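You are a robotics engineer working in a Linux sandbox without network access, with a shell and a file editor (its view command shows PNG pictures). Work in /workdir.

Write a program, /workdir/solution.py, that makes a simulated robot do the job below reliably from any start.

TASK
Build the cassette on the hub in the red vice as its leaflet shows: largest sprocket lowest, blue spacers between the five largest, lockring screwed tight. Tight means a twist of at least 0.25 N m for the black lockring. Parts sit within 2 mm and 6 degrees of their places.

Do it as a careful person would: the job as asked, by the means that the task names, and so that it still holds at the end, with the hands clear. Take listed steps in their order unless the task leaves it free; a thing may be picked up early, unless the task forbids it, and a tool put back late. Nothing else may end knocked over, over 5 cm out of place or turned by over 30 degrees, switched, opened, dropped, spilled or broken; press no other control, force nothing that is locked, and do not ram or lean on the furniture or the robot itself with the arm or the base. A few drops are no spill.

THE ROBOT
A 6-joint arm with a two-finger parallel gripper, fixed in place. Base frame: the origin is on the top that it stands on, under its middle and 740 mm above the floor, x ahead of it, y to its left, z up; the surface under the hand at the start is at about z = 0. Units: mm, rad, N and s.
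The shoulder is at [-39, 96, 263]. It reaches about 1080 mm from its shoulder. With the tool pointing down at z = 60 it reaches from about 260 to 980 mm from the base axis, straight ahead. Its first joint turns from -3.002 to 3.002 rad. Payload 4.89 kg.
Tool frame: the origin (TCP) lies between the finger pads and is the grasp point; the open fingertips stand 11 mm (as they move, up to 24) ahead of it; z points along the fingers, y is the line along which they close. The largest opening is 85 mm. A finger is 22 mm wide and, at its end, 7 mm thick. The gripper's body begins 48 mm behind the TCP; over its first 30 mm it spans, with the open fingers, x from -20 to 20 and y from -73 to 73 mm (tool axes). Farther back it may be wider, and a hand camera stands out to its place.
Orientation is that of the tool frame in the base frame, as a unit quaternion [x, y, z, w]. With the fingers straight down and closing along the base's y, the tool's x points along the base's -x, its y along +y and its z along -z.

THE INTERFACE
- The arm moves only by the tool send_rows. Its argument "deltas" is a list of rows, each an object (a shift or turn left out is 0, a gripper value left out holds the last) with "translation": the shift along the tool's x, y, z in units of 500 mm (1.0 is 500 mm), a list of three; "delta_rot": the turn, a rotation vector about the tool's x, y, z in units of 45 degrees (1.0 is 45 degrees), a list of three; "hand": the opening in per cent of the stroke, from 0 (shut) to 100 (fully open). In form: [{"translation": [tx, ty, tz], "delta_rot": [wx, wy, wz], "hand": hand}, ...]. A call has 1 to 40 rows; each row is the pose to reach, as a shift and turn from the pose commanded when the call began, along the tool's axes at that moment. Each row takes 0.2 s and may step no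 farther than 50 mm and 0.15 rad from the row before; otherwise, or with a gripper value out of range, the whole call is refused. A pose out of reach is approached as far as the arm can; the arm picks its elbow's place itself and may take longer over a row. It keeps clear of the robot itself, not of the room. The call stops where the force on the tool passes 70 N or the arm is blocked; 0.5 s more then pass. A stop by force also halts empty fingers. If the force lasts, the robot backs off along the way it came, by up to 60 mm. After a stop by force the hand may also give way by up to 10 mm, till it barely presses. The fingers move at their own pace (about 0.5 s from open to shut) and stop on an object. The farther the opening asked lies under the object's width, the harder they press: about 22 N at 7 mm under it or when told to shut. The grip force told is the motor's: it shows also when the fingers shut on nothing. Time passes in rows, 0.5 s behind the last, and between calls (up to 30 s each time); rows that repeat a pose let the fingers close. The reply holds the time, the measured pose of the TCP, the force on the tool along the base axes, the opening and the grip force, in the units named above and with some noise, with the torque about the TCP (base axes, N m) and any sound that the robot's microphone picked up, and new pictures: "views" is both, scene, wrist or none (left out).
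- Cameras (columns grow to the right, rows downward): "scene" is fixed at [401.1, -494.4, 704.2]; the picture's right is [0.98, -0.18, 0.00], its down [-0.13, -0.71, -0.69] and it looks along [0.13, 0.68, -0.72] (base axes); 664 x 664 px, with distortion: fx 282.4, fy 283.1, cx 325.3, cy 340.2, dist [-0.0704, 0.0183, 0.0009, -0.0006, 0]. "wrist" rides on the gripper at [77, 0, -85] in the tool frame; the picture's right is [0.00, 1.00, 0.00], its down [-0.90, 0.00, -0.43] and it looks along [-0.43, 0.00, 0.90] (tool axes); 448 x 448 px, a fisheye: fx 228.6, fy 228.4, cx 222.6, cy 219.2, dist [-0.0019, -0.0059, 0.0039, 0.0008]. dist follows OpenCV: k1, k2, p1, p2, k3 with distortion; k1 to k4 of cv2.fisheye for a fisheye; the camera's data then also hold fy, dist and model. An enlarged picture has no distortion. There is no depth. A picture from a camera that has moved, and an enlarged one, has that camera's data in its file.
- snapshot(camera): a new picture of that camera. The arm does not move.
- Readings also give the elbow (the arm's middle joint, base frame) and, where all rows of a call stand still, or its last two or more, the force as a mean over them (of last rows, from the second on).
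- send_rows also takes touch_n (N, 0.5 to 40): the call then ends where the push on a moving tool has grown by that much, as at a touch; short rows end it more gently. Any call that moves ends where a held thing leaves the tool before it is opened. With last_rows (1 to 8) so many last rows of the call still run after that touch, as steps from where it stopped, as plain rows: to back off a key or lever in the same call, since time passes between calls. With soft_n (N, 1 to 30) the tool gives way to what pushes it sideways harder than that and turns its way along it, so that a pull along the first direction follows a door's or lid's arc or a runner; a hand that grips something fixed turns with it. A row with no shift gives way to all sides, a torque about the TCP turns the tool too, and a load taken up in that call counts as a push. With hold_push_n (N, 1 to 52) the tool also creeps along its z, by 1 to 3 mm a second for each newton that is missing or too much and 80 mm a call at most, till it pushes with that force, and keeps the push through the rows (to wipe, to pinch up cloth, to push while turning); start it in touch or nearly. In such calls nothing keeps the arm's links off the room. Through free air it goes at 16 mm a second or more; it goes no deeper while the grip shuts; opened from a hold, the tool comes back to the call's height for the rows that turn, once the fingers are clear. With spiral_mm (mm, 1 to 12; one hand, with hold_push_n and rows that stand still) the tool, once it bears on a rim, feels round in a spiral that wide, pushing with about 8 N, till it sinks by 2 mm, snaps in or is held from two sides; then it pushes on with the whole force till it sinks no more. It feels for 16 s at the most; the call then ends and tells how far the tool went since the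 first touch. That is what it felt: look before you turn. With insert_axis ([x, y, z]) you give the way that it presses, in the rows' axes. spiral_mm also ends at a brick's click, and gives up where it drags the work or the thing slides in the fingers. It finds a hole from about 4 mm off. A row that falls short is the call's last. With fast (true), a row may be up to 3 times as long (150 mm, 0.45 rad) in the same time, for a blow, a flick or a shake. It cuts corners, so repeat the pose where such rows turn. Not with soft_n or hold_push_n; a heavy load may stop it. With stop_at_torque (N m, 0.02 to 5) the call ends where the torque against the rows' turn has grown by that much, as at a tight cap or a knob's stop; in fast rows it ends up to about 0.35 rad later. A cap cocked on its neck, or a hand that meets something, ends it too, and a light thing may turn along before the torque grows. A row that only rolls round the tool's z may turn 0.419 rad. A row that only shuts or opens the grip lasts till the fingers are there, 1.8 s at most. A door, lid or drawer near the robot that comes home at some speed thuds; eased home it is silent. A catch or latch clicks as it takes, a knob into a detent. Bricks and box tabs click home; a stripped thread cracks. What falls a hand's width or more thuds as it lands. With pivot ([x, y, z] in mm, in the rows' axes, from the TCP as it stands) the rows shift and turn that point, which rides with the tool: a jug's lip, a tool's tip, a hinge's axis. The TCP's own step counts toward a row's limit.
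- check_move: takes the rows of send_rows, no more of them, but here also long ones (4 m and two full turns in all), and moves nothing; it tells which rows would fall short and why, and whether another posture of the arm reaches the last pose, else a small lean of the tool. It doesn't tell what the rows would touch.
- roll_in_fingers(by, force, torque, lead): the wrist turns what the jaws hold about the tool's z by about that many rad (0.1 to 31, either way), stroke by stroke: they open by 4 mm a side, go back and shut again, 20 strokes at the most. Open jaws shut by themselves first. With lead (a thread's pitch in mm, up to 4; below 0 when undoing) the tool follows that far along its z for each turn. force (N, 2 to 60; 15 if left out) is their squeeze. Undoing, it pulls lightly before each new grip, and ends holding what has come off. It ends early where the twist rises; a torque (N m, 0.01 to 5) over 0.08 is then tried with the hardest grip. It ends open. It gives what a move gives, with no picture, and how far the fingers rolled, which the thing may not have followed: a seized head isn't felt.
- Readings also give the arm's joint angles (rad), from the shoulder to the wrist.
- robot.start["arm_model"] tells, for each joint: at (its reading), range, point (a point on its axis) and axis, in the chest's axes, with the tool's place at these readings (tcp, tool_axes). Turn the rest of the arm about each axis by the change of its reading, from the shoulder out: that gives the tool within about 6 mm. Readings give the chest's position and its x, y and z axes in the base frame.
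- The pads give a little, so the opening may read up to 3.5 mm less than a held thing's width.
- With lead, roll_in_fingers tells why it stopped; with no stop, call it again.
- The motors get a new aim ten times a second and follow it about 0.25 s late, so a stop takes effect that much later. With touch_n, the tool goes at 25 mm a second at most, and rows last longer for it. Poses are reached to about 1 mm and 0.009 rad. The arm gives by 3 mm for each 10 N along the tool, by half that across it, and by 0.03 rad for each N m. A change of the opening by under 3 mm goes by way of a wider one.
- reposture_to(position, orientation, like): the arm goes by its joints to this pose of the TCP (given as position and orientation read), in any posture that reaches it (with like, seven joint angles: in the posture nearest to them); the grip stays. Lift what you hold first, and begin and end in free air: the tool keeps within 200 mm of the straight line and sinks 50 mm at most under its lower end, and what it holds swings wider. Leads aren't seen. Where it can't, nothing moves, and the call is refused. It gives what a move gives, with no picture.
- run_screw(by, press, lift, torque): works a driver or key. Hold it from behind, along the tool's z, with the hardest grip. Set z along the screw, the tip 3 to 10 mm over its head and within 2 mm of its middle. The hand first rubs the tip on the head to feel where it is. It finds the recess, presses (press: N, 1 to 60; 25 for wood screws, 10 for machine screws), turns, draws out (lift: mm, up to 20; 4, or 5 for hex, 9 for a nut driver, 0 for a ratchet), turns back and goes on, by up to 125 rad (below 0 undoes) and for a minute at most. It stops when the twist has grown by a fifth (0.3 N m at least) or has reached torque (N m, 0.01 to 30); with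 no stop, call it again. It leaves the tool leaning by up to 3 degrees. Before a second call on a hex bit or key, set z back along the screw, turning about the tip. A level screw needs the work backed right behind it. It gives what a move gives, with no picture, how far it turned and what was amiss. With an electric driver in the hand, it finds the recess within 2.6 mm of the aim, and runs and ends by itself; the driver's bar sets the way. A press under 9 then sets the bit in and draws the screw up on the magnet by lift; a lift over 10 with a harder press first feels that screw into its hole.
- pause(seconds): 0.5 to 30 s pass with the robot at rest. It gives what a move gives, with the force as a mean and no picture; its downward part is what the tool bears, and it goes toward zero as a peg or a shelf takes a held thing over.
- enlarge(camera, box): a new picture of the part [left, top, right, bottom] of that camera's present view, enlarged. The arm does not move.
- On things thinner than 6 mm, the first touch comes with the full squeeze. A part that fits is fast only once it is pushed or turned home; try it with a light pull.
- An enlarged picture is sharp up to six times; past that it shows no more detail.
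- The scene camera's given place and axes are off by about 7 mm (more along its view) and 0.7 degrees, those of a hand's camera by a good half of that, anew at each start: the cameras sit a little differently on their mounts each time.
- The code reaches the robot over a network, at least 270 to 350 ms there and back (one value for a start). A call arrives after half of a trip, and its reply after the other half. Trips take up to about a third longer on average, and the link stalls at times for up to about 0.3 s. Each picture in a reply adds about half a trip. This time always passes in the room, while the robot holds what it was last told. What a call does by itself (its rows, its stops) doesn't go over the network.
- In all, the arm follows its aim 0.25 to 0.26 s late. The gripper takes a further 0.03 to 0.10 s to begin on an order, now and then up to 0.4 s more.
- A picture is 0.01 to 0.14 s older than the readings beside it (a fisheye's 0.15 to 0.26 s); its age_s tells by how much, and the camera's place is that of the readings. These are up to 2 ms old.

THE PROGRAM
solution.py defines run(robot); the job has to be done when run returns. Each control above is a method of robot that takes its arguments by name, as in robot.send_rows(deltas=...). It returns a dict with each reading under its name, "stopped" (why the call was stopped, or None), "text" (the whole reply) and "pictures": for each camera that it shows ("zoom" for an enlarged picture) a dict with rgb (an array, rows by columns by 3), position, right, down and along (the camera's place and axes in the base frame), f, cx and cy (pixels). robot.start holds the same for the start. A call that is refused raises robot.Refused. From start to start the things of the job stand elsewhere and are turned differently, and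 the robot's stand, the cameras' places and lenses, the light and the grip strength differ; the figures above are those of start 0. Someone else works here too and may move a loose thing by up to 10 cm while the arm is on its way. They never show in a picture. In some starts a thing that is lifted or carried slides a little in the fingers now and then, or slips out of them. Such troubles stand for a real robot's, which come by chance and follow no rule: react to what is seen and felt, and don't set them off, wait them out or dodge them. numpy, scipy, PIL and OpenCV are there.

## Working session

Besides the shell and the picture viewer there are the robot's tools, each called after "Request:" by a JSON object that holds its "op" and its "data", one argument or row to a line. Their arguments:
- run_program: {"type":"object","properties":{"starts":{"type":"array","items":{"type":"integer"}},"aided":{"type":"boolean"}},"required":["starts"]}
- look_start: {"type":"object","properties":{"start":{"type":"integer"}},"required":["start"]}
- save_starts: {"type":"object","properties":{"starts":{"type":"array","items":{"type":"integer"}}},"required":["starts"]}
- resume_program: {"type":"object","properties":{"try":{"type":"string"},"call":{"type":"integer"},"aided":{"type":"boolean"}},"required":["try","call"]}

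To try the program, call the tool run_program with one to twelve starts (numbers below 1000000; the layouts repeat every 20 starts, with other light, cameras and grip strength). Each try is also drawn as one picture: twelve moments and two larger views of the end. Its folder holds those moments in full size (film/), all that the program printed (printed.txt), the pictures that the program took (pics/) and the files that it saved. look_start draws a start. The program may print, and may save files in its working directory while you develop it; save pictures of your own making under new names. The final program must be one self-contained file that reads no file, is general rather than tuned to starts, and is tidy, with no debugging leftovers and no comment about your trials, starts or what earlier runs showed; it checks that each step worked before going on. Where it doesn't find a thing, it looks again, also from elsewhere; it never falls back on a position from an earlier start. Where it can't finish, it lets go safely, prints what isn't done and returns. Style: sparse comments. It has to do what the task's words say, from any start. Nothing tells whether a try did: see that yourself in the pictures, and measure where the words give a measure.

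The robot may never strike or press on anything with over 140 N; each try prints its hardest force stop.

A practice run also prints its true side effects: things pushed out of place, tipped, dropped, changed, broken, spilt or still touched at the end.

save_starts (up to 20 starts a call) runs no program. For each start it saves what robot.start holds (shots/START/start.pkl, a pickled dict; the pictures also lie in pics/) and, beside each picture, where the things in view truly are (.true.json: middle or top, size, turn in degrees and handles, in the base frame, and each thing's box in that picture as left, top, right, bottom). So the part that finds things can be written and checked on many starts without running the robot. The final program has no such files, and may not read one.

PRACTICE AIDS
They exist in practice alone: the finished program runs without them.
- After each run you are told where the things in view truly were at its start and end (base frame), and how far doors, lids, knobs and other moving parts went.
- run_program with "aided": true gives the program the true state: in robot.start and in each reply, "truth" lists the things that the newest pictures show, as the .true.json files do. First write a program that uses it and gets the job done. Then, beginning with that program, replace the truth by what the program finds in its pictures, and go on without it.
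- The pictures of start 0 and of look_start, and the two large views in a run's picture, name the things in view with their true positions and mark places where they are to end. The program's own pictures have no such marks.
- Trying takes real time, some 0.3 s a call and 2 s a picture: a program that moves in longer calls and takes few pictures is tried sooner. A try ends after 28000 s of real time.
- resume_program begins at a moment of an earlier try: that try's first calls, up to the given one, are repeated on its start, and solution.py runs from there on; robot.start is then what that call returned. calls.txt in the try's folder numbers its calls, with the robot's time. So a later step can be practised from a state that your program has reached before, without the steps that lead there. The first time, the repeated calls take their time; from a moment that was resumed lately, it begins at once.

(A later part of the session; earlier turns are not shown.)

```bash
cd /workdir && ls && cat build.sh && wc -l src/* solution.py
```

```text
build.sh
dev
pics
runs
shots
solution.py
src
start0
tmp
#!/bin/bash
cd /workdir
if [ "$1" = debug ]; then cat src/a_vision.py src/b_robot.py src/z_debug.py $2 > solution.py
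else cat src/a_vision.py src/b_robot.py | grep -v '#D$' | sed 's/#F //' > solution.py; fi
python3 -c "import ast;ast.parse(open('/workdir/solution.py').read())"
   471 src/a_vision.py
   648 src/b_robot.py
    57 src/z_debug.py
  1093 solution.py
  2269 total
```

```bash
cd /workdir && cat src/a_vision.py
```

```text
"""Builds the seven-speed cassette on the hub in the red vice. Units: mm, rad, N."""
import math
from dataclasses import dataclass

import cv2
import numpy as np
from scipy import ndimage as ndi
from scipy.optimize import least_squares
from scipy.spatial.transform import Rotation as Rot

UP = np.array([0.0, 0.0, 1.0])
DOWN = np.diag([-1.0, 1.0, -1.0])
SPLINE = math.tau / 9

# The hub, with heights from the top of its splines.
HUB_HEIGHT, SEAT, AXLE_TOP = 147.0, -29.4, 13.0
RAIL_TOP = 13.6
VICE = (60.0, 42.0)
THREAD_PITCH, LOCKRING_HOME = 1.05, 8.8
TOOTH = [1.0, 0.96, 0.6, 0.12, -0.69, -1.42, -2.08, -2.6, -3.12, -3.52, -3.68, -3.83, -3.9]
BENCH_TINT = np.array([-0.115, -0.12])


def wrap(angle, period=math.tau):
    return (angle + period / 2) % period - period / 2


def turn(axis, angle):
    return Rot.from_euler(axis, angle).as_matrix()


def heading(angle):
    return np.array([math.cos(angle), math.sin(angle), 0.0])


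def azimuth(v):
    return math.atan2(v[1], v[0])


def apart(a, b):
    return math.hypot(a[0] - b[0], a[1] - b[1])


@dataclass
class Pose:
    p: np.ndarray
    R: np.ndarray

    def __mul__(self, other):
        return Pose(self.p + self.R @ other.p, self.R @ other.R)

    def inverse(self):
        return Pose(-self.R.T @ self.p, self.R.T)

    def shifted(self, by):
        return Pose(self.p + by, self.R)

    def nudged(self, x):
        return Pose(self.p + x[:3], Rot.from_rotvec(x[3:6]).as_matrix() @ self.R)

    @property
    def yaw(self):
        return azimuth(self.R[:, 1]) - math.pi / 2

    @property
    def tilt(self):
        return math.acos(min(1.0, abs(self.R[2, 2])))

    @property
    def tilted(self):
        return self.tilt > 0.07

    @property
    def normal(self):
        return self.R[:, 2] if self.tilted else UP


def level(p, yaw=0.0):
    return Pose(np.array(p, float), turn('z', yaw))


def hand_down(p, yaw):
    return Pose(np.array(p, float), turn('z', yaw) @ DOWN)


# ---------------------------------------------------------------- shapes
# An outline has a row per point: place, tangent, and the depth of the wall whose foot is seen instead.

def outline(radius, angles, z=0.0, hole=False, wall=0.0):
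    def at(t):
        r = radius(t) if callable(radius) else radius
        return np.stack([r * np.cos(t), r * np.sin(t), np.full_like(t, z)], -1)
    tangent = at(angles + 0.004) - at(angles - 0.004)
    tangent /= np.linalg.norm(tangent, axis=1, keepdims=True) * (-1 if hole else 1)
    return np.column_stack([at(angles), tangent, np.full(len(angles), wall)])


def around(n):
    return (np.arange(n) + 0.5) * math.tau / n


def spline_outline(outer, inner, half_deg, hole=False):
    k = np.arange(9)[:, None] * 40.0
    rows = [outline(outer, np.radians(k + np.linspace(2 - half_deg, half_deg - 2, 5)).ravel(), hole=hole),
            outline(inner, np.radians(k + np.linspace(half_deg + 2, 38 - half_deg, 5)).ravel(), hole=hole)]
    for side in (-1, 1):
        radial = np.array([heading(t) for t in np.radians(k + side * half_deg).ravel()])
        for r in (0.35 * outer + 0.65 * inner, 0.65 * outer + 0.35 * inner):
            rows.append(np.column_stack([radial * r, radial * (side if hole else -side), np.zeros(9)]))
    return np.vstack(rows)


@dataclass(frozen=True, eq=False)
class Kind:
    """A kind of part; its origin is the middle of its top face."""
    name: str
    colour: str
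    teeth: int
    radius: float
    bore: float
    height: float
    bite: float  # how far the fingertips reach below the top face
    edges: np.ndarray

    @property
    def width(self):
        return 2 * self.radius * (math.cos(math.pi / self.teeth) if self.teeth else 1)

    @property
    def rim(self):
        return self.edges[np.hypot(self.edges[:, 0], self.edges[:, 1]) > self.bore + 1.5]

    @property
    def rest(self):
        return self.height + (0 if self.colour == 'black' else RAIL_TOP)


def sprocket(teeth, height, bite):
    pitch = 6.35 / math.sin(math.pi / teeth)

    def radius(t):
        return pitch + np.interp(np.abs((t * teeth / math.tau) % 1 - 0.5) * 24, np.arange(13), TOOTH)
    edges = np.vstack([outline(radius, around(teeth * 12)), spline_outline(17.42, 16.28, 12, hole=True)])
    return Kind(f'{teeth}-tooth sprocket', 'grey', teeth, pitch + 1, 16.8, height, bite, edges)


SPACER = Kind('spacer', 'blue', 0, 20.78, 17.6, 3.15, 8.0,
              np.vstack([outline(20.78, around(120), wall=3.15), outline(17.6, around(80), hole=True, wall=3.15)]))
LOCKRING = Kind('lockring', 'black', 0, 20.4, 11.1, 13.0, 8.0,
                np.vstack([outline(lambda t: 20.25 + 0.22 * np.cos(24 * t), around(168), wall=7.6),
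                           outline(11.12, around(60), hole=True, wall=np.nan)]))
STACK = [sprocket(18, 1.85, 8.0), SPACER, sprocket(17, 1.85, 8.0), SPACER, sprocket(16, 1.85, 8.0), SPACER,
         sprocket(15, 1.85, 8.0), SPACER, sprocket(14, 1.85, 8.0), sprocket(13, 5.0, 8.0), sprocket(12, 5.0, 6.8)]
KINDS = list(dict.fromkeys(STACK)) + [LOCKRING]
HUB_EDGES = np.vstack([spline_outline(17.08, 16.02, 8), outline(28.9, around(90), z=-34.4)])


# ---------------------------------------------------------------- pictures

def project(pic, points):
    d = np.asarray(points, float) - pic['position']
    x, y, z = d @ pic['right'], d @ pic['down'], d @ pic['along']
    k = pic.get('dist')
    if pic.get('model') == 'fisheye':
        r = np.hypot(x, y) + 1e-12
        t = np.arctan2(r, z)
        s = t * (1 + k[0] * t ** 2 + k[1] * t ** 4 + k[2] * t ** 6 + k[3] * t ** 8) / r
        u, v = x * s, y * s
    else:
        u, v = x / np.maximum(z, 1), y / np.maximum(z, 1)
        if k is not None:
            r2 = u * u + v * v
            s = 1 + k[0] * r2 + k[1] * r2 ** 2 + k[4] * r2 ** 3
            u, v = (u * s + 2 * k[2] * u * v + k[3] * (r2 + 2 * u * u),
                    v * s + k[2] * (r2 + 2 * v * v) + 2 * k[3] * u * v)
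    return np.stack([pic['cx'] + pic['f'] * u, pic['cy'] + pic.get('fy', pic['f']) * v], -1)


def seen_from(pic, camera):
    return dict(pic, position=camera.p, right=camera.R[:, 0], down=camera.R[:, 1], along=camera.R[:, 2])


def camera_of(pic):
    axes = np.array([pic['right'], pic['down'], pic['along']]).T
    return Pose(np.array(pic['position'], float), Rot.from_matrix(axes).as_matrix())


def pixels(pic, uv):
    uv = uv.clip(-9, 9999).astype(np.float32)
    return cv2.remap(pic['rgb'].astype(np.float32), uv[..., 0], uv[..., 1], cv2.INTER_LINEAR,
                     borderMode=cv2.BORDER_REPLICATE)


def in_view(pic, uv, margin=0):
    h, w = pic['rgb'].shape[:2]
    return (uv.min(-1) > margin) & (uv[..., 0] < w - 1 - margin) & (uv[..., 1] < h - 1 - margin)


def sample(pic, points):
    uv = project(pic, points)
    d = points - pic['position']
    return pixels(pic, uv), in_view(pic, uv) & (d @ pic['along'] > 0.5 * np.linalg.norm(d, axis=-1))


def grid(plane, half, step):
    g = np.arange(-round(half / step), round(half / step) + 1) * step
    return plane.p + g[None, :, None] * plane.R[:, 0] + g[:, None, None] * plane.R[:, 1]


def disc(radius):
    return cv2.getStructuringElement(cv2.MORPH_ELLIPSE, (2 * radius + 1, 2 * radius + 1))


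def chroma(rgb):
    log = np.log(rgb + 6.0)
    return log[..., [0, 2]] - log[..., [1]]


def white_point(rgb, ok):
    """The camera's colour cast, taken from the green bench."""
    c = chroma(rgb)
    bench = ok & (c[..., 0] < -0.04) & (c.sum(-1) < -0.13) & (rgb[..., 1] > 40)
    return np.median(c[bench], axis=0) - BENCH_TINT if bench.sum() > 200 else np.zeros(2)


def colours(rgb, ok, white):
    """How much each pixel looks like each material, from 0 to 1."""
    def ramp(x, zero, one):
        return np.clip((x - zero) / (one - zero), 0, 1)
    a, b = np.moveaxis(chroma(rgb) - white, -1, 0)
    green, warm, light = -(a + b) / 2, (a - b) / 2, rgb.mean(-1)
    bench = (green > 0.06) & (np.abs(warm) < 0.09)
    wood = (a > 0.1) & (b < -0.75 * a)
    ground = ok & (bench | wood)
    light = light / (np.median(light[ground]) if ground.sum() > 50 else 110.0)
    plain = ramp(np.abs(warm), 0.14, 0.08)
    maps = dict(bench=bench, wood=wood, red=(a > 0.22) & (b > -0.42 * a),
                grey=plain * ramp(green, 0.085, 0.04) * ramp(light, 0.55, 0.75),
                paper=plain * ramp(green, 0.085, 0.04) * ramp(light, 1.0, 1.2),
                blue=ramp(-warm, 0.03, 0.13),
                black=plain * ramp(green, 0.11, 0.06) * ramp(light, 1.5, 0.65))
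    return {name: (m * ok).astype(np.float32) for name, m in maps.items()}


def polar(radius, step):
    n = int(radius / step)
    y, x = np.mgrid[-n:n + 1, -n:n + 1] * step
    return np.hypot(x, y), np.arctan2(y, x)


def correlate(image, kernel):
    return cv2.filter2D(image.astype(np.float32), -1, kernel.astype(np.float32), borderType=cv2.BORDER_CONSTANT)


def band_mean(image, step, inner, outer):
    r, _ = polar(outer, step)
    band = (r >= inner) & (r <= outer)
    return correlate(image, band / band.sum())


def teeth_score(image, step, kind):
    """How much of the pattern round each point repeats as often as this sprocket's teeth."""
    r, t = polar(kind.radius, step)
    band = np.clip(2 - abs(r - kind.radius + 2.5), 0, 1)
    band /= band.sum()
    wave = band * np.exp(1j * kind.teeth * t)
    wave -= band * wave.sum()
    power = (correlate(image, wave.real) ** 2 + correlate(image, wave.imag) ** 2).sum(-1)
    spread = correlate((image ** 2).sum(-1), band) - (correlate(image, band) ** 2).sum(-1)
    return np.sqrt(2 * power / (spread.clip(0) + 0.15))


def circle_score(image, step, radius):
    """How well the edges at this distance from each point run round it."""
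    image = cv2.GaussianBlur(image, (0, 0), 0.6 / step)
    slope = (cv2.Sobel(image, -1, 1, 0) + 1j * cv2.Sobel(image, -1, 0, 1)) / (8 * step)
    run = (slope ** 2).sum(-1) / ((abs(slope) ** 2).sum(-1) + 0.03)
    r, t = polar(radius + 2, step)
    band = np.exp(-0.5 * ((r - radius) / 0.6) ** 2)
    band /= band.sum()
    return correlate(run.real, band * np.cos(2 * t)) + correlate(run.imag, band * np.sin(2 * t))


def part_score(rgb, maps, step, kind):
    """Near 1 where a part of this kind lies centred."""
    image = np.sqrt(rgb + 4)
    if kind.teeth:
        return teeth_score(image, step, kind)
    like = maps[kind.colour]
    ring = (band_mean(like, step, kind.bore + 0.5, kind.radius - 0.5)
            - 0.6 * band_mean(like, step, kind.radius + 1.5, kind.radius + 7)
            - 0.3 * band_mean(like, step, 0.3 * kind.bore, kind.bore - 2.5))
    circles = np.minimum(circle_score(image, step, kind.radius), circle_score(image, step, kind.bore))
    return np.sqrt(ring.clip(0) * circles.clip(0.05))


def peaks(score, points, spacing, floor, count):
    score, found = score.copy(), []
    while len(found) < count and score.max() > floor:
        at = points[np.unravel_index(score.argmax(), score.shape)]
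        found.append((float(score.max()), at))
        score[np.linalg.norm(points - at, axis=-1) < spacing] = floor
    return found


def vice_guesses(pic):
    """Red things on the bench, the ones between wooden trays first."""
    points = grid(level([0, 0, 15]), 1000, 4)
    rgb, ok = sample(pic, points)
    r = np.hypot(points[..., 0], points[..., 1])
    ok &= (r > 250) & (r < 1000)
    c = colours(rgb, ok, white_point(rgb, ok))
    red, bench, wood = (cv2.blur(c[m], (n, n)) for m, n in (('red', 21), ('bench', 51), ('wood', 91)))
    found = []
    for score, at in peaks(np.sqrt(red.clip(0)) * bench * (0.02 + wood), points, 120, 2e-3, 3):
        near = (c['red'] > 0) & (np.linalg.norm(points - at, axis=-1) < 80)
        found.append((score, points[near].mean(0)))
    return found


def hub_top(pic, near, search):
    """The black body inside its bright flange."""
    points = grid(level(near), search + 22, 0.5)
    rgb, ok = sample(pic, points)
    light = np.log(rgb.mean(-1) + 5)
    contrast = np.minimum(band_mean(light, 0.5, 17.5, 21), band_mean(light, 0.5, 0, 5))
    contrast = (contrast - band_mean(light, 0.5, 10, 15.5)) * (band_mean(ok.astype(np.float32), 0.5, 0, 21) > 0.99)
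    found = peaks(contrast, points, 30, 0.3, 1)
    return found[0][1] if found else None


def vice_angle(pic, hub, white):
    """The direction of the vice's base plate, to a quarter turn."""
    points = grid(level([hub[0], hub[1], 5]), 70, 0.5)
    red = cv2.morphologyEx(colours(*sample(pic, points), white)['red'], cv2.MORPH_OPEN, disc(2)) > 0
    if red.sum() < 400:
        return None
    return math.radians(cv2.minAreaRect(points[red][:, :2].astype(np.float32))[2])


# ---------------------------------------------------------------- outline fitting

def placed(edges, pose):
    return edges[:, :3] @ pose.R.T + pose.p


def find_edges(pic, edges, pose, reach):
    """The outline's points in view, the picture's edges nearest to them, and the edges' normals."""
    edges = edges.copy()
    eye = pose.R.T @ (pic['position'] - pose.p) - edges[:, :3]
    facing = eye[:, 0] * edges[:, 4] - eye[:, 1] * edges[:, 3] > 0
    edges[facing, 2] -= edges[facing, 6]
    edges = edges[np.isfinite(edges[:, 2])]
    points = placed(edges, pose)
    uv = project(pic, points)
    t = project(pic, points + 0.1 * edges[:, 3:6] @ pose.R.T) - uv
    normal = np.stack([t[:, 1], -t[:, 0]], -1) / np.linalg.norm(t, axis=1, keepdims=True).clip(1e-9)
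    s = np.arange(-reach - 3, reach + 3.1, 0.5)
    slope = ndi.gaussian_filter1d(np.sqrt(pixels(pic, uv[:, None] + normal[:, None] * s[:, None]) + 4), 1.6, 1, 1)
    light = slope.mean(-1)
    strength = np.sqrt(light ** 2 + 3 * ((slope - light[..., None]) ** 2).sum(-1))
    peak = strength * (strength >= ndi.maximum_filter1d(strength, 3, 1)) * (np.abs(s) <= reach)
    k = (peak * np.exp(-0.5 * (s / reach) ** 2)).argmax(1).clip(1, len(s) - 2)
    i = np.arange(len(k))
    a, b, c = strength[i, k - 1], strength[i, k], strength[i, k + 1]
    offset = s[k] + 0.25 * (a - c) / np.minimum(a - 2 * b + c, -1e-6)
    ok = (peak[i, k] > 0.05) & in_view(pic, uv, 3)
    return edges[ok], (uv + normal * offset[:, None])[ok], normal[ok], len(edges)


def misfit(pic, pose, match):
    edges, found, normal, _ = match
    return ((project(pic, placed(edges, pose)) - found) * normal).sum(1)


def fit(pic, edges, pose, reaches=(10, 7, 4, 3, 2), free=(0, 1, 2, 3, 4, 5)):
    """The pose that lays an outline on the picture, and the share of the outline that then lies on edges."""
    free = list(free)
    scale = np.array([1, 1, 1, 0.04, 0.04, 0.04])[free]

    def moved(x):
        step = np.zeros(6)
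        step[free] = x * scale
        return pose.nudged(step)
    for reach in reaches:
        match = find_edges(pic, edges, pose, reach) if len(edges) >= 25 else [[]]
        if len(match[0]) < 25:
            return pose, 0.0
        pose = moved(least_squares(lambda x: np.r_[misfit(pic, moved(x), match), 0.05 * x], np.zeros(len(free)),
                                   loss='cauchy', f_scale=reach / 5, max_nfev=8).x)
    return pose, float((np.abs(misfit(pic, pose, match)) < 0.8).sum() / match[3])


def tooth_phase(pic, kind, plane):
    """The turn about the plane's axis at which a sprocket has a gap or a tooth."""
    t = around(720)
    r = (kind.radius - np.linspace(0.5, 4.5, 7))[:, None, None]
    points = plane.p + r * (np.cos(t)[:, None] * plane.R[:, 0] + np.sin(t)[:, None] * plane.R[:, 1])
    wave = np.exp(1j * kind.teeth * t) @ np.sqrt(sample(pic, points)[0] + 4).mean(0)
    return np.angle((wave ** 2).sum()) / (2 * kind.teeth)


def index_sprocket(pic, kind, pose):
    """Of the turns that lay the teeth alike, the one that also fits the lugs and the printed number."""
    def score(p):
        bore = kind.edges[kind.teeth * 12:]
        lugs = (np.abs(misfit(pic, p, find_edges(pic, bore, p, 3))) < 1.2).sum() / len(bore)
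        middle = (17.4 + kind.radius - 4.9) / 2
        patch = grid(p * level([0, -middle, 0]), 1.6, 0.2)
        light = np.log(sample(pic, patch)[0].mean(-1) + 5)
        return lugs + 0.5 * min(light.std(), 0.25)
    return max((pose * level([0, 0, 0], k * math.tau / kind.teeth) for k in range(kind.teeth)), key=score)


def best(fits):
    return max(fits, key=lambda found: found[1])


def fit_sprocket(pic, kind, guess):
    phase = tooth_phase(pic, kind, guess)
    pose, quality = best(fit(pic, kind.rim, guess * level([0, 0, 0], phase + t), (14, 10, 7, 4, 3))
                         for t in (0, math.pi / kind.teeth))
    if quality < 0.3:
        return pose, 0.0
    return fit(pic, kind.edges, index_sprocket(pic, kind, pose), (3, 2))


def fit_ring(pic, kind, guess):
    starts = [fit(pic, kind.edges, guess, reaches, free)[0]
              for reaches, free in (((8, 5), (0, 1)), ((12, 8, 5), (0, 1, 2)), ((16, 12, 8, 5), (0, 1, 2, 3, 4)))]
    turns = (0.0, 0.087, 0.175) if kind is LOCKRING else (0.0,)
    return best(fit(pic, kind.edges, pose * level([0, 0, 0], t), (4, 3, 2)) for pose in starts for t in turns)


def match_part(pic, kind, plane, white, search):
    """Finds a part near a plane's origin and about level with it: its pose and how well it fits."""
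    points = grid(plane, kind.radius + search + 8, 0.5)
    rgb, ok = sample(pic, points)
    score = part_score(rgb, colours(rgb, ok, white), 0.5, kind) * (np.linalg.norm(points - plane.p, axis=-1) <= search)
    found = plane, 0.0
    for _, centre in peaks(score, points, 3, 0.1, 3):
        if found[1] < 0.7:
            found = best([found, (fit_sprocket if kind.teeth else fit_ring)(pic, kind, Pose(centre, plane.R))])
    return found


def rail_direction(pic, pose, kind, white):
    """Which way the tray's rails run under a part; None where there are none."""
    points = grid(level([pose.p[0], pose.p[1], RAIL_TOP]), kind.radius + 18, 0.5)
    rgb, ok = sample(pic, points)
    wood = cv2.erode(colours(rgb, ok, white)['wood'], disc(4)) > 0
    if wood.mean() < 0.1:
        return None
    light = cv2.GaussianBlur(np.log(rgb.mean(-1) + 5), (0, 0), 1)
    slope = cv2.Sobel(light, -1, 1, 0) + 1j * cv2.Sobel(light, -1, 0, 1)
    return np.angle((slope[wood] ** 2).sum()) / 2 + math.pi / 2


def calibrate(views, hub, mount):
    """The hub's pose and the camera's true mount, from (picture, tool pose, matched edges) of several views."""
    def poses(x):
        return hub.nudged(np.r_[x[:3], 0, 0, x[3]]), mount.nudged(x[4:10])

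    def residuals(x):
        h, m = poses(x)
        jitter = x[10:].reshape(-1, 3)
        rows = [misfit(seen_from(pic, (tool * m).shifted(j)), h, match) for (pic, tool, match), j in zip(views, jitter)]
        return np.concatenate(rows + [x[4:7] / 8, x[7:10] / 0.014, x[10:] / 0.3])
    scale = np.r_[1, 1, 1, 0.02, 1, 1, 1, 0.01, 0.01, 0.01, np.full(3 * len(views), 0.3)]
    x = least_squares(residuals, np.zeros(len(scale)), x_scale=scale, max_nfev=30).x
    return *poses(x), float(np.abs(x[10:]).max())
```

```bash
cd /workdir && sed -n 1,420p src/b_robot.py
```

```text
# ---------------------------------------------------------------- the arm and its camera

CAMERA_PITCH = 0.4449
MOUNT = Pose(np.array([77.0, 0.0, -84.2]), turn('y', -CAMERA_PITCH) @ turn('z', math.pi / 2))
STROKE = 85.0
NEAREST = 285.0  # any nearer to its first joint, and the arm leans back into the room behind it


class Trouble(Exception):
    """The job can't go on."""


class Mishap(Exception):
    """This attempt at a part has failed."""


def fingertips(gap):
    """How far ahead of the TCP the fingers end."""
    return math.sqrt(57.15 ** 2 - (gap / 2 - 5.4) ** 2) - 32.7


def hand_hull(gap):
    """Points round the fingers, their links, the palm and the camera's bracket, in the tool's frame."""
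    def box(x0, x1, y, *zs):
        t = np.linspace(0, 1, 25)[:, None]
        corners = np.array([[x0, -y], [x1, -y], [x1, y], [x0, y], [x0, -y]])
        ring = np.vstack([a + t * (b - a) for a, b in zip(corners, corners[1:])])
        return [np.column_stack([ring, np.full(len(ring), z)]) for z in zs]
    palm = [outline(38.0, around(36), z)[:, :3] for z in (-96, -130)]
    return np.vstack(box(-11, 11, gap / 2 + 12, 24, 0) + box(-20, 20, max(70, gap / 2 + 35), -18, -55, -90)
                     + box(-56, 100, 16, -76, -120) + palm)


def wrist_turn(pose):
    return wrap(pose.yaw - azimuth(pose.p))


def leg(a, b, step):
    """Poses from a to b, turning the way that keeps the last joint off its stops."""
    spin = wrist_turn(b) - wrist_turn(a) + wrap(azimuth(b.p) - azimuth(a.p))
    lean = Rot.from_matrix((turn('z', spin) @ a.R).T @ b.R).as_rotvec()
    n = max(1, math.ceil(np.linalg.norm(b.p - a.p) / step), math.ceil((abs(spin) + np.linalg.norm(lean)) / 0.14))
    return [Pose(a.p + (b.p - a.p) * t, turn('z', spin * t) @ a.R @ Rot.from_rotvec(lean * t).as_matrix())
            for t in np.arange(1, n + 1) / n]


def nearest(path, point):
    """The pose on a path that lies nearest to a point."""
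    poses = [Pose(a.p + (b.p - a.p) * t, b.R) for a, b in zip(path, path[1:]) for t in np.linspace(0, 1, 21)]
    return min(poses, key=lambda pose: np.linalg.norm(pose.p - point))


class Arm:
    def __init__(self, robot):
        self.robot = robot
        self.lens = robot.start['pictures']['wrist']
        self.foot = np.array(robot.start['arm_model']['point'][0])
        self.mount = MOUNT
        self.read(robot.start)

    def read(self, reply, aim=None):
        """Takes in a reply; aim is the pose that is now commanded, where that is known."""
        self.reply = reply
        self.tool = Pose(np.array(reply['position'], float), Rot.from_quat(reply['orientation']).as_matrix())
        self.gap = reply['finger_gap']
        self.aim = aim if aim is not None and np.linalg.norm(aim.p - self.tool.p) < 7 else self.tool
        return reply

    def rows(self, poses, gap=None):
        rows = []
        for pose in poses:
            d = self.aim.inverse() * pose
            rows.append({'translation': (d.p / 500).tolist(),
                         'delta_rot': (Rot.from_matrix(d.R).as_rotvec() / (math.pi / 4)).tolist()})
            if gap is not None:
                rows[-1]['hand'] = float(np.clip(100 * gap / STROKE, 0, 100))
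        return rows

    def send(self, poses, gap=None, **options):
        start = self.aim
        reply = self.robot.send_rows(deltas=self.rows(poses, gap), **options)
        arrived = not reply['stopped'] and 'out of reach' not in reply['text']
        aim = poses[-1] if arrived and 'hold_push_n' not in options else None
        if "on the row's line" in reply['text']:
            aim = nearest([start] + poses, np.array(reply['position']))
        self.read(reply, aim)
        if not arrived: dbg('   stopped:', str(reply['stopped'])[:60], self.tool.p, reply['contact_force'])  #D
        if 'sound' in reply['text'] or 'heard' in reply['text']: dbg('   SOUND', [l for l in reply['text'].split('\n') if 'sound' in l or 'heard' in l])  #D
        return arrived

    def move(self, *targets, gap=None, step=45.0, **options):
        """Goes through the poses in turn; False if it was stopped or fell short."""
        path = []
        for target in targets:
            path += leg(path[-1] if path else self.aim, target, step)
        return all(self.send(path[k:k + 40], gap, **options) for k in range(0, len(path), 40))

    def trimmed(self, pose):
        """The aim that brings the tool to a pose near by, allowing for how far it now lags its aim."""
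        return Pose(pose.p + self.aim.p - self.tool.p, self.aim.R @ self.tool.R.T @ pose.R)

    def reaches(self, pose):
        return (apart(pose.p, self.foot) > NEAREST - 10
                and 'fall short' not in self.robot.check_move(deltas=self.rows([pose]))['text'])

    def grip(self, gap):
        self.send([self.aim] * 3, gap)

    def feel_in(self, width):
        """Presses lightly and circles till what is held sinks into its place."""
        self.send([self.aim] * 10, hold_push_n=6, spiral_mm=width, insert_axis=(-self.aim.R[2]).tolist())

    def roll(self, by, **options):
        return self.read(self.robot.roll_in_fingers(by=by, lead=math.copysign(THREAD_PITCH, by), **options))

    def picture(self, box):
        """An enlarged picture. Its camera's place is a second reading of the tool's pose, so both are blended."""
        pic = self.robot.enlarge(camera='wrist', box=[int(round(v)) for v in box])['pictures']['zoom']
        told = camera_of(pic) * MOUNT.inverse()
        self.tool = Pose(0.6 * told.p + 0.4 * np.array(self.reply['position']), told.R)
        pic = seen_from(pic, self.tool * self.mount)
        keep(pic, self.tool)  #D
        return pic

    def look(self, centre, radius):
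        rim = centre + radius * np.array([heading(t) for t in around(16)])
        uv = project(seen_from(self.lens, self.tool * self.mount), rim)
        half = float(np.clip(np.ptp(uv, axis=0).max() / 2, 32, 150))
        u, v = ((uv.max(0) + uv.min(0)) / 2).clip(half, len(self.lens['rgb']) - 1 - half)
        return self.picture([u - half, v - half, u + half, v + half])


# ---------------------------------------------------------------- the job

class Job:
    def __init__(self, robot):
        self.arm = Arm(robot)
        self.white = np.zeros(2)
        self.hub = None
        self.built = []
        self.seen = []
        self.bad_grips = []
        self.taken = None
        self.bench = grid(level([0, 0, 0]), 1200, 4)
        self.room = np.full(self.bench.shape[:2], 999.0)

    @property
    def cruise(self):
        """A height of the TCP at which anything held clears the axle."""
        return (self.hub.p[2] if self.hub else HUB_HEIGHT) + AXLE_TOP + 45

    @property
    def stack_top(self):
        return self.hub.p[2] + SEAT + sum(kind.height for kind in self.built)

    @property
    def to_do(self):
        return (STACK + [LOCKRING])[len(self.built):]

    def travel(self, target, **options):
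        """Up, across and down to a pose."""
        here = self.arm.aim
        route = [pose.shifted(UP * (self.cruise - pose.p[2])) for pose in (here, target) if pose.p[2] < self.cruise - 3]
        return self.arm.move(*route, target, **options)

    def hover(self, camera_place, yaw, pitch=0.0, roll=0.0):
        R = hand_down(camera_place, yaw).R @ turn('y', pitch) @ turn('x', roll)
        return Pose(camera_place - R @ self.arm.mount.p, R)

    # ------------------------------------------------------------ finding the hub

    def vice_places(self):
        arm = self.arm
        guesses = [g for pic in arm.robot.start['pictures'].values() for g in vice_guesses(pic)]
        yield from (at for _, at in sorted(guesses, key=lambda g: -g[0])[:4])
        for side in (0.0, 0.7, -0.7):
            yaw = 0.4 + side
            self.travel(hand_down(450 * heading(yaw) + 420 * UP, yaw))
            pic = arm.robot.snapshot(camera='wrist')['pictures']['wrist']
            yield from (at for _, at in vice_guesses(pic)[:2])

    def find_hub(self):
        arm = self.arm
        for guess in self.vice_places():
            top = np.array([guess[0], guess[1], HUB_HEIGHT])
            high = self.hover(top + 290 * UP, azimuth(top))
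            if not arm.reaches(high) or not self.travel(high, gap=STROKE):
                continue
            pic = arm.look(top, 110)
            self.white = white_point(*sample(pic, grid(level(top - HUB_HEIGHT * UP), 200, 2)))
            top = hub_top(pic, top, 75)
            plate = None if top is None else vice_angle(pic, top, self.white)
            if plate is not None and self.measure_hub(top, plate):
                return
        raise Trouble('the hub in the red vice was not found')

    def measure_hub(self, top, plate):
        """Looks straight down on the hub with the hand in several attitudes, which also calibrates the camera."""
        arm, views = self.arm, []
        arm.mount, hub = MOUNT, level(top, plate)
        for height, side, pitch, roll in ((190, 0, 0, 0), (190, 0, 0.7, 0), (130, 1.4, 0, 0), (200, 1.4, 0.3, 0.4),
                                          (290, 0, 0.1, 0), (130, -1.4, 0, 0), (200, -1.4, 0.3, -0.4),
                                          (150, 0, -0.1, 0)):
            pose = self.hover(hub.p + height * UP, azimuth(top) + side, pitch, roll)
            if not arm.reaches(pose) or not arm.move(pose):
                continue
            pic = arm.look(hub.p, 30 if views else 34)
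            centre = hub_top(pic, hub.p, 14)
            if centre is None:
                continue
            turns = [hub.yaw] if views else plate + np.arange(5) * SPLINE / 5
            found, quality = max((fit(pic, HUB_EDGES, level(centre, t), (14, 10, 7, 5, 3, 2)) for t in turns),
                                 key=lambda r: r[1])
            dbg('hub view', found.p, deg(found.yaw), deg(found.tilt), quality)  #D
            if quality > 0.55:
                views.append((pic, arm.tool, find_edges(pic, HUB_EDGES, found, 1.5)))
                hub, arm.mount, jitter = calibrate(views, level(found.p, found.yaw), MOUNT)
                dbg('    ->', hub.p, deg(hub.yaw), arm.mount.p, deg(Rot.from_matrix(arm.mount.R @ MOUNT.R.T).as_rotvec()), jitter)  #D
            elif not views:
                return False
        if len(views) < 5 or jitter > 1.0:
            return False
        yaw = min(hub.yaw + np.arange(9) * SPLINE, key=lambda t: abs(wrap(t - plate, math.pi / 2)))
        self.hub = level(hub.p, wrap(yaw))
        dbg('HUB', self.hub.p, deg(self.hub.yaw), 'white', self.white)  #D
        return True

    # ------------------------------------------------------------ finding the parts

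    def posts(self):
        """The vice, the hub and what is on it as round posts: radius and height."""
        top = self.hub.p[2]
        heights = top + SEAT + np.cumsum([kind.height for kind in self.built])
        return [(29.5, top + SEAT - 4), (17.5, top + 0.6), (9.0, top + AXLE_TOP),
                *zip([kind.radius for kind in self.built], heights)]

    def behind_hub(self, pic, points, margin=4.0):
        """Which points the hub hides."""
        hidden = np.zeros(points.shape[:-1], bool)
        eye = pic['position'] - points
        across = self.hub.p[:2] - points[..., :2]
        for radius, height in self.posts():
            last = (height - points[..., 2]) / eye[..., 2]
            t = np.clip((across * eye[..., :2]).sum(-1) / (eye[..., :2] ** 2).sum(-1).clip(1e-6), 0, last)
            hidden |= (last > 0.005) & (np.linalg.norm(across - t[..., None] * eye[..., :2], axis=-1) < radius + margin)
        return hidden

    def survey(self, side):
        """Notes the parts and the standing leaflets seen from high over the hub, with the hand turned aside."""
        centre = self.hub.p * [1, 1, 0]
        self.travel(hand_down(centre + 350 * UP, azimuth(centre) + side), gap=STROKE)
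        points = grid(level(centre + 16 * UP), 470, 1)
        workable = np.linalg.norm((points - self.arm.foot)[..., :2], axis=-1) > NEAREST
        for box in ([20, 40, 240, 260], [208, 40, 428, 260]):
            pic = self.arm.picture(box)
            rgb, ok = sample(pic, points)
            ok &= ~self.behind_hub(pic, points)
            maps = colours(rgb, ok, self.white)
            for kind in dict.fromkeys(self.to_do):
                for score, place in peaks(part_score(rgb, maps, 1, kind) * (ok & workable), points, 20, 0.4, 6):
                    self.seen.append((kind, score, place))
            rgb, ok = sample(pic, self.bench)
            paper = colours(rgb, ok & ~self.behind_hub(pic, self.bench), self.white)['paper'] > 0.5
            paper = cv2.morphologyEx(paper.astype(np.uint8), cv2.MORPH_CLOSE, disc(3))
            paper = cv2.morphologyEx(paper, cv2.MORPH_OPEN, disc(10))
            self.room = np.minimum(self.room, 4 * cv2.distanceTransform(1 - paper, cv2.DIST_L2, 3).clip(0, 250))
        dbg('seen', [(k.name[:2], [(int(p[0]), int(p[1])) for p in self.likely(k)[:4 if k is SPACER else 2]]) for k in dict.fromkeys(self.to_do)])  #D

    def likely(self, kind):
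        """Where this part may lie, the best place first. Among dark rings, nearness to the hub counts too."""
        def doubt(sighting):
            return apart(sighting[2], self.hub.p) / (500 if kind is LOCKRING else 5000) - sighting[1]
        places = []
        for _, _, place in sorted((s for s in self.seen if s[0] is kind), key=doubt):
            if all(apart(place, other) > 20 for other in places):
                places.append(place)
        return places

    def refit(self, pic, kind, guess, search):
        """A part's pose near a close guess, and how well it fits."""
        found = fit(pic, kind.edges, guess, (8, 5, 3, 2))
        if found[1] < (0.75 if kind.teeth else 0.6):
            found = best([found, match_part(pic, kind, guess, self.white, search)])
        return found

    def inspect(self, kind, place, heights, view=0):
        """A closer look from above for a part with its top near these heights: its pose and the picture, or None."""
        def hub_in_the_way(yaw):
            return -round(min(apart(place - 45 * heading(yaw), self.hub.p), 110))
        yaw = sorted((azimuth(place) + side for side in (0, 1.3, -1.3, 2.4, -2.4)), key=hub_in_the_way)[view]
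        self.travel(hand_down([place[0], place[1], self.cruise], yaw), gap=STROKE)
        planes = [level([place[0], place[1], z]) for z in heights]
        pic = self.arm.look(planes[0].p, kind.radius + 22)
        pose, quality = best(match_part(pic, kind, plane, self.white, 18) for plane in planes)
        if quality < 0.6:
            slopes = [Pose(planes[0].p, Rot.from_rotvec(0.5 * heading(t)).as_matrix()) for t in around(10)]
            pose, quality = best([(pose, quality), *(match_part(pic, kind, s, self.white, 18) for s in slopes)])
        dbg(' inspect', kind.name, pose.p, deg(pose.yaw), deg(pose.tilt), quality)  #D
        return (pose, pic) if quality > 0.58 and min(heights) - 8 < pose.p[2] < max(heights) + 20 else None

    def locate(self, kind):
        for attempt, sides in enumerate([(), (0.0, 1.57), (-0.8, 0.8), (-1.57, 2.4)]):
            if sides:
                self.seen = []
            for side in sides:
                self.survey(side)
            for place in self.likely(kind)[:attempt + 1]:
                found = self.inspect(kind, place, (kind.rest, kind.height + 3), max(attempt - 1, 0))
                if found:
                    return found
        raise Trouble(f'the {kind.name} was not found')

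    # ------------------------------------------------------------ picking up

    def clearance(self, tool, gap):
        """How far the hand, coming down to this pose, stays from the hub, the vice and the leaflets."""
        if apart(tool.p, self.hub.p) < 25:
            return 20.0
        hull = hand_hull(gap) @ tool.R.T + tool.p
        off = np.hypot(*(hull - self.hub.p)[:, :2].T)
        least = min(np.min(off[hull[:, 2] < height + 3] - r, initial=100) for r, height in [VICE, *self.posts()])
        room = ndi.map_coordinates(self.room, ((hull - self.bench[0, 0])[:, 1::-1] / 4).T, order=1, mode='nearest')
        return float(min(least, (room + 0.35 * hull[:, 2].clip(0) - 4).min()))

    @staticmethod
    def grasp_pose(kind, part, yaw, lean):
        """The hand stands square to the part, but for a lean about the line along which it closes."""
        normal = part.normal
        R = Rot.align_vectors([normal], [UP])[0].as_matrix() @ turn('z', yaw) @ DOWN @ turn('y', lean)
        bite = kind.bite - 7 * abs(math.sin(lean))
        # What props up a tilted part lies under its higher half, so the fingers keep to the lower one.
        downhill = 4 * R[:, 0] * np.clip(-R[2, 0] / 0.1, -1, 1) if part.tilted else 0.0
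        return Pose(part.p + downhill - normal * bite - R[:, 2] * fingertips(kind.width), R)

    def plan_grasp(self, kind, part, pic):
        """The hand's turn and lean: pads on the tips of two teeth, clear of the rails and of what stands near."""
        on_rails = not part.tilted and abs(part.p[2] - RAIL_TOP - kind.height) < 4.5
        rails = rail_direction(pic, part, kind, self.white) if on_rails else None
        if kind.teeth:
            yaws = [part.yaw + side + k * math.tau / kind.teeth
                    for k in range(kind.teeth) for side in (math.pi / 2, -math.pi / 2)]
        else:
            yaws = (rails or 0.0) + np.arange(36) * math.tau / 36
        out = kind.radius + np.linspace(2, 13, 12)
        tips = np.array([[[x, side * y, 0] for x in range(-11, 12) for y in out] for side in (1, -1)])

        def footing(yaw):
            rgb, ok = sample(pic, tips @ turn('z', yaw).T + part.p)
            under = colours(rgb, ok, self.white)
            score = 30 * ((under['bench'] + under['wood']).mean() - 1)
            if rails is None:
                return score - 100 * np.log(rgb.mean(-1) + 5).std(1).max() - 150 * abs(heading(yaw + math.pi / 2) @ part.normal)
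            off = abs(wrap(yaw - rails, math.pi))
            return score - 5 * off - 10 * max(0.0, 14 - (kind.width / 2 * math.cos(off) - 11 * math.sin(off)))

        def merit(plan):
            yaw, lean = plan
            tool = self.grasp_pose(kind, part, yaw, lean)
            clearance, twist = self.clearance(tool, kind.width + 10), abs(wrist_turn(tool))
            score = min(clearance, 20) + 3 * min(clearance - 6, 0) - 45 * abs(lean) - 3 * twist - 100 * (twist > 2.6)
            if kind.teeth:
                score -= 15 * (abs(wrap(yaw + self.hub.yaw - part.yaw - azimuth(self.hub.p))) > 2.4)
            return score + footing(yaw) - 25 * sum(abs(wrap(yaw - bad, math.pi)) < 0.4 for bad in self.bad_grips)
        plans = sorted(((yaw, lean) for yaw in yaws for lean in (0, 0.2, -0.2, 0.35, -0.35)), key=merit, reverse=True)
        for plan in plans[:12]:
            if self.arm.reaches(self.grasp_pose(kind, part, *plan)):
                dbg(' plan', deg(plan[0]), plan[1], 'rails', None if rails is None else deg(rails), 'merit', merit(plan), 'clear', self.clearance(self.grasp_pose(kind, part, *plan), kind.width + 10))  #D
                return plan
        raise Trouble(f'the {kind.name} is out of reach')

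    def straddle(self, kind, part, grasp):
        """Brings the open fingers down on both sides of a part; whether they get far enough."""
        arm = self.arm
        # The fingers reach farther as they shut, so close to the ground the open ones first feel for it.
        low = part.p[2] < kind.rest - 3 or part.tilted
        opening = min(kind.width + (6 if low else 10), STROKE)
        growth = fingertips(kind.width) - fingertips(opening)
        arm.move(grasp.shifted(9 * part.normal), step=5, touch_n=4, gap=opening)
        for _ in range(3):
            reached = arm.move(arm.trimmed(grasp.shifted(-growth * low * part.normal)), step=2, touch_n=4)
            miss = grasp.R.T @ (arm.tool.p - grasp.p)
            if low or not reached or (abs(miss[2]) < 0.7 and abs(miss).max() < 1.6):
                break
        dbg(' down', miss, reached)  #D
        if low or not reached:
            arm.move(arm.aim.shifted(growth * part.normal), step=2)
        return reached or miss[2] + kind.bite - growth > 0.8

    def pick(self, kind, part, pic):
        """Takes up a part and gives its pose in the hand."""
        arm = self.arm
        plan = self.plan_grasp(kind, part, pic)
        opening = min(kind.width + 10, STROKE)
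        near = self.grasp_pose(kind, part, *plan).shifted(25 * part.normal)
        self.travel(near.shifted(UP * max(self.cruise - near.p[2], 0)), gap=opening)
        guard = {'touch_n': 8} if self.clearance(near.shifted(-25 * part.normal), opening) < 8 else {}
        if not arm.move(near, **guard):
            self.bad_grips.append(plan[0])
            raise Mishap('the way to it is blocked')
        seen, quality = self.refit(arm.look(part.p, kind.radius + 8), kind, part, 6)
        dbg(' again', seen.p, deg(seen.yaw), deg(seen.tilt), quality)  #D
        if quality < 0.4 or (kind.teeth and abs(wrap(seen.yaw - part.yaw, math.tau / kind.teeth)) > 0.06):
            raise Mishap('it has moved')
        if self.straddle(kind, seen, self.grasp_pose(kind, seen, *plan)):
            arm.grip(0)
        dbg(' gripped', arm.gap, kind.width, arm.reply['grip_force'], (arm.tool.inverse() * seen).p, arm.reply['contact_force'])  #D
        if not self.holding(kind):
            self.bad_grips.append(plan[0])
            raise Mishap('the fingers did not get hold of it')
        self.taken = arm.aim
        self.seen = [s for s in self.seen if apart(s[2], part.p) > 20]
        held = arm.tool.inverse() * seen
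        held.p[1] = 0.0
        self.carry(kind, arm.move(arm.aim.shifted(12 * UP), step=4))
        return held

    def holding(self, kind):
        return kind.width - 6 < self.arm.gap < 2 * kind.radius + 2 and self.arm.reply['grip_force'] > 5
```

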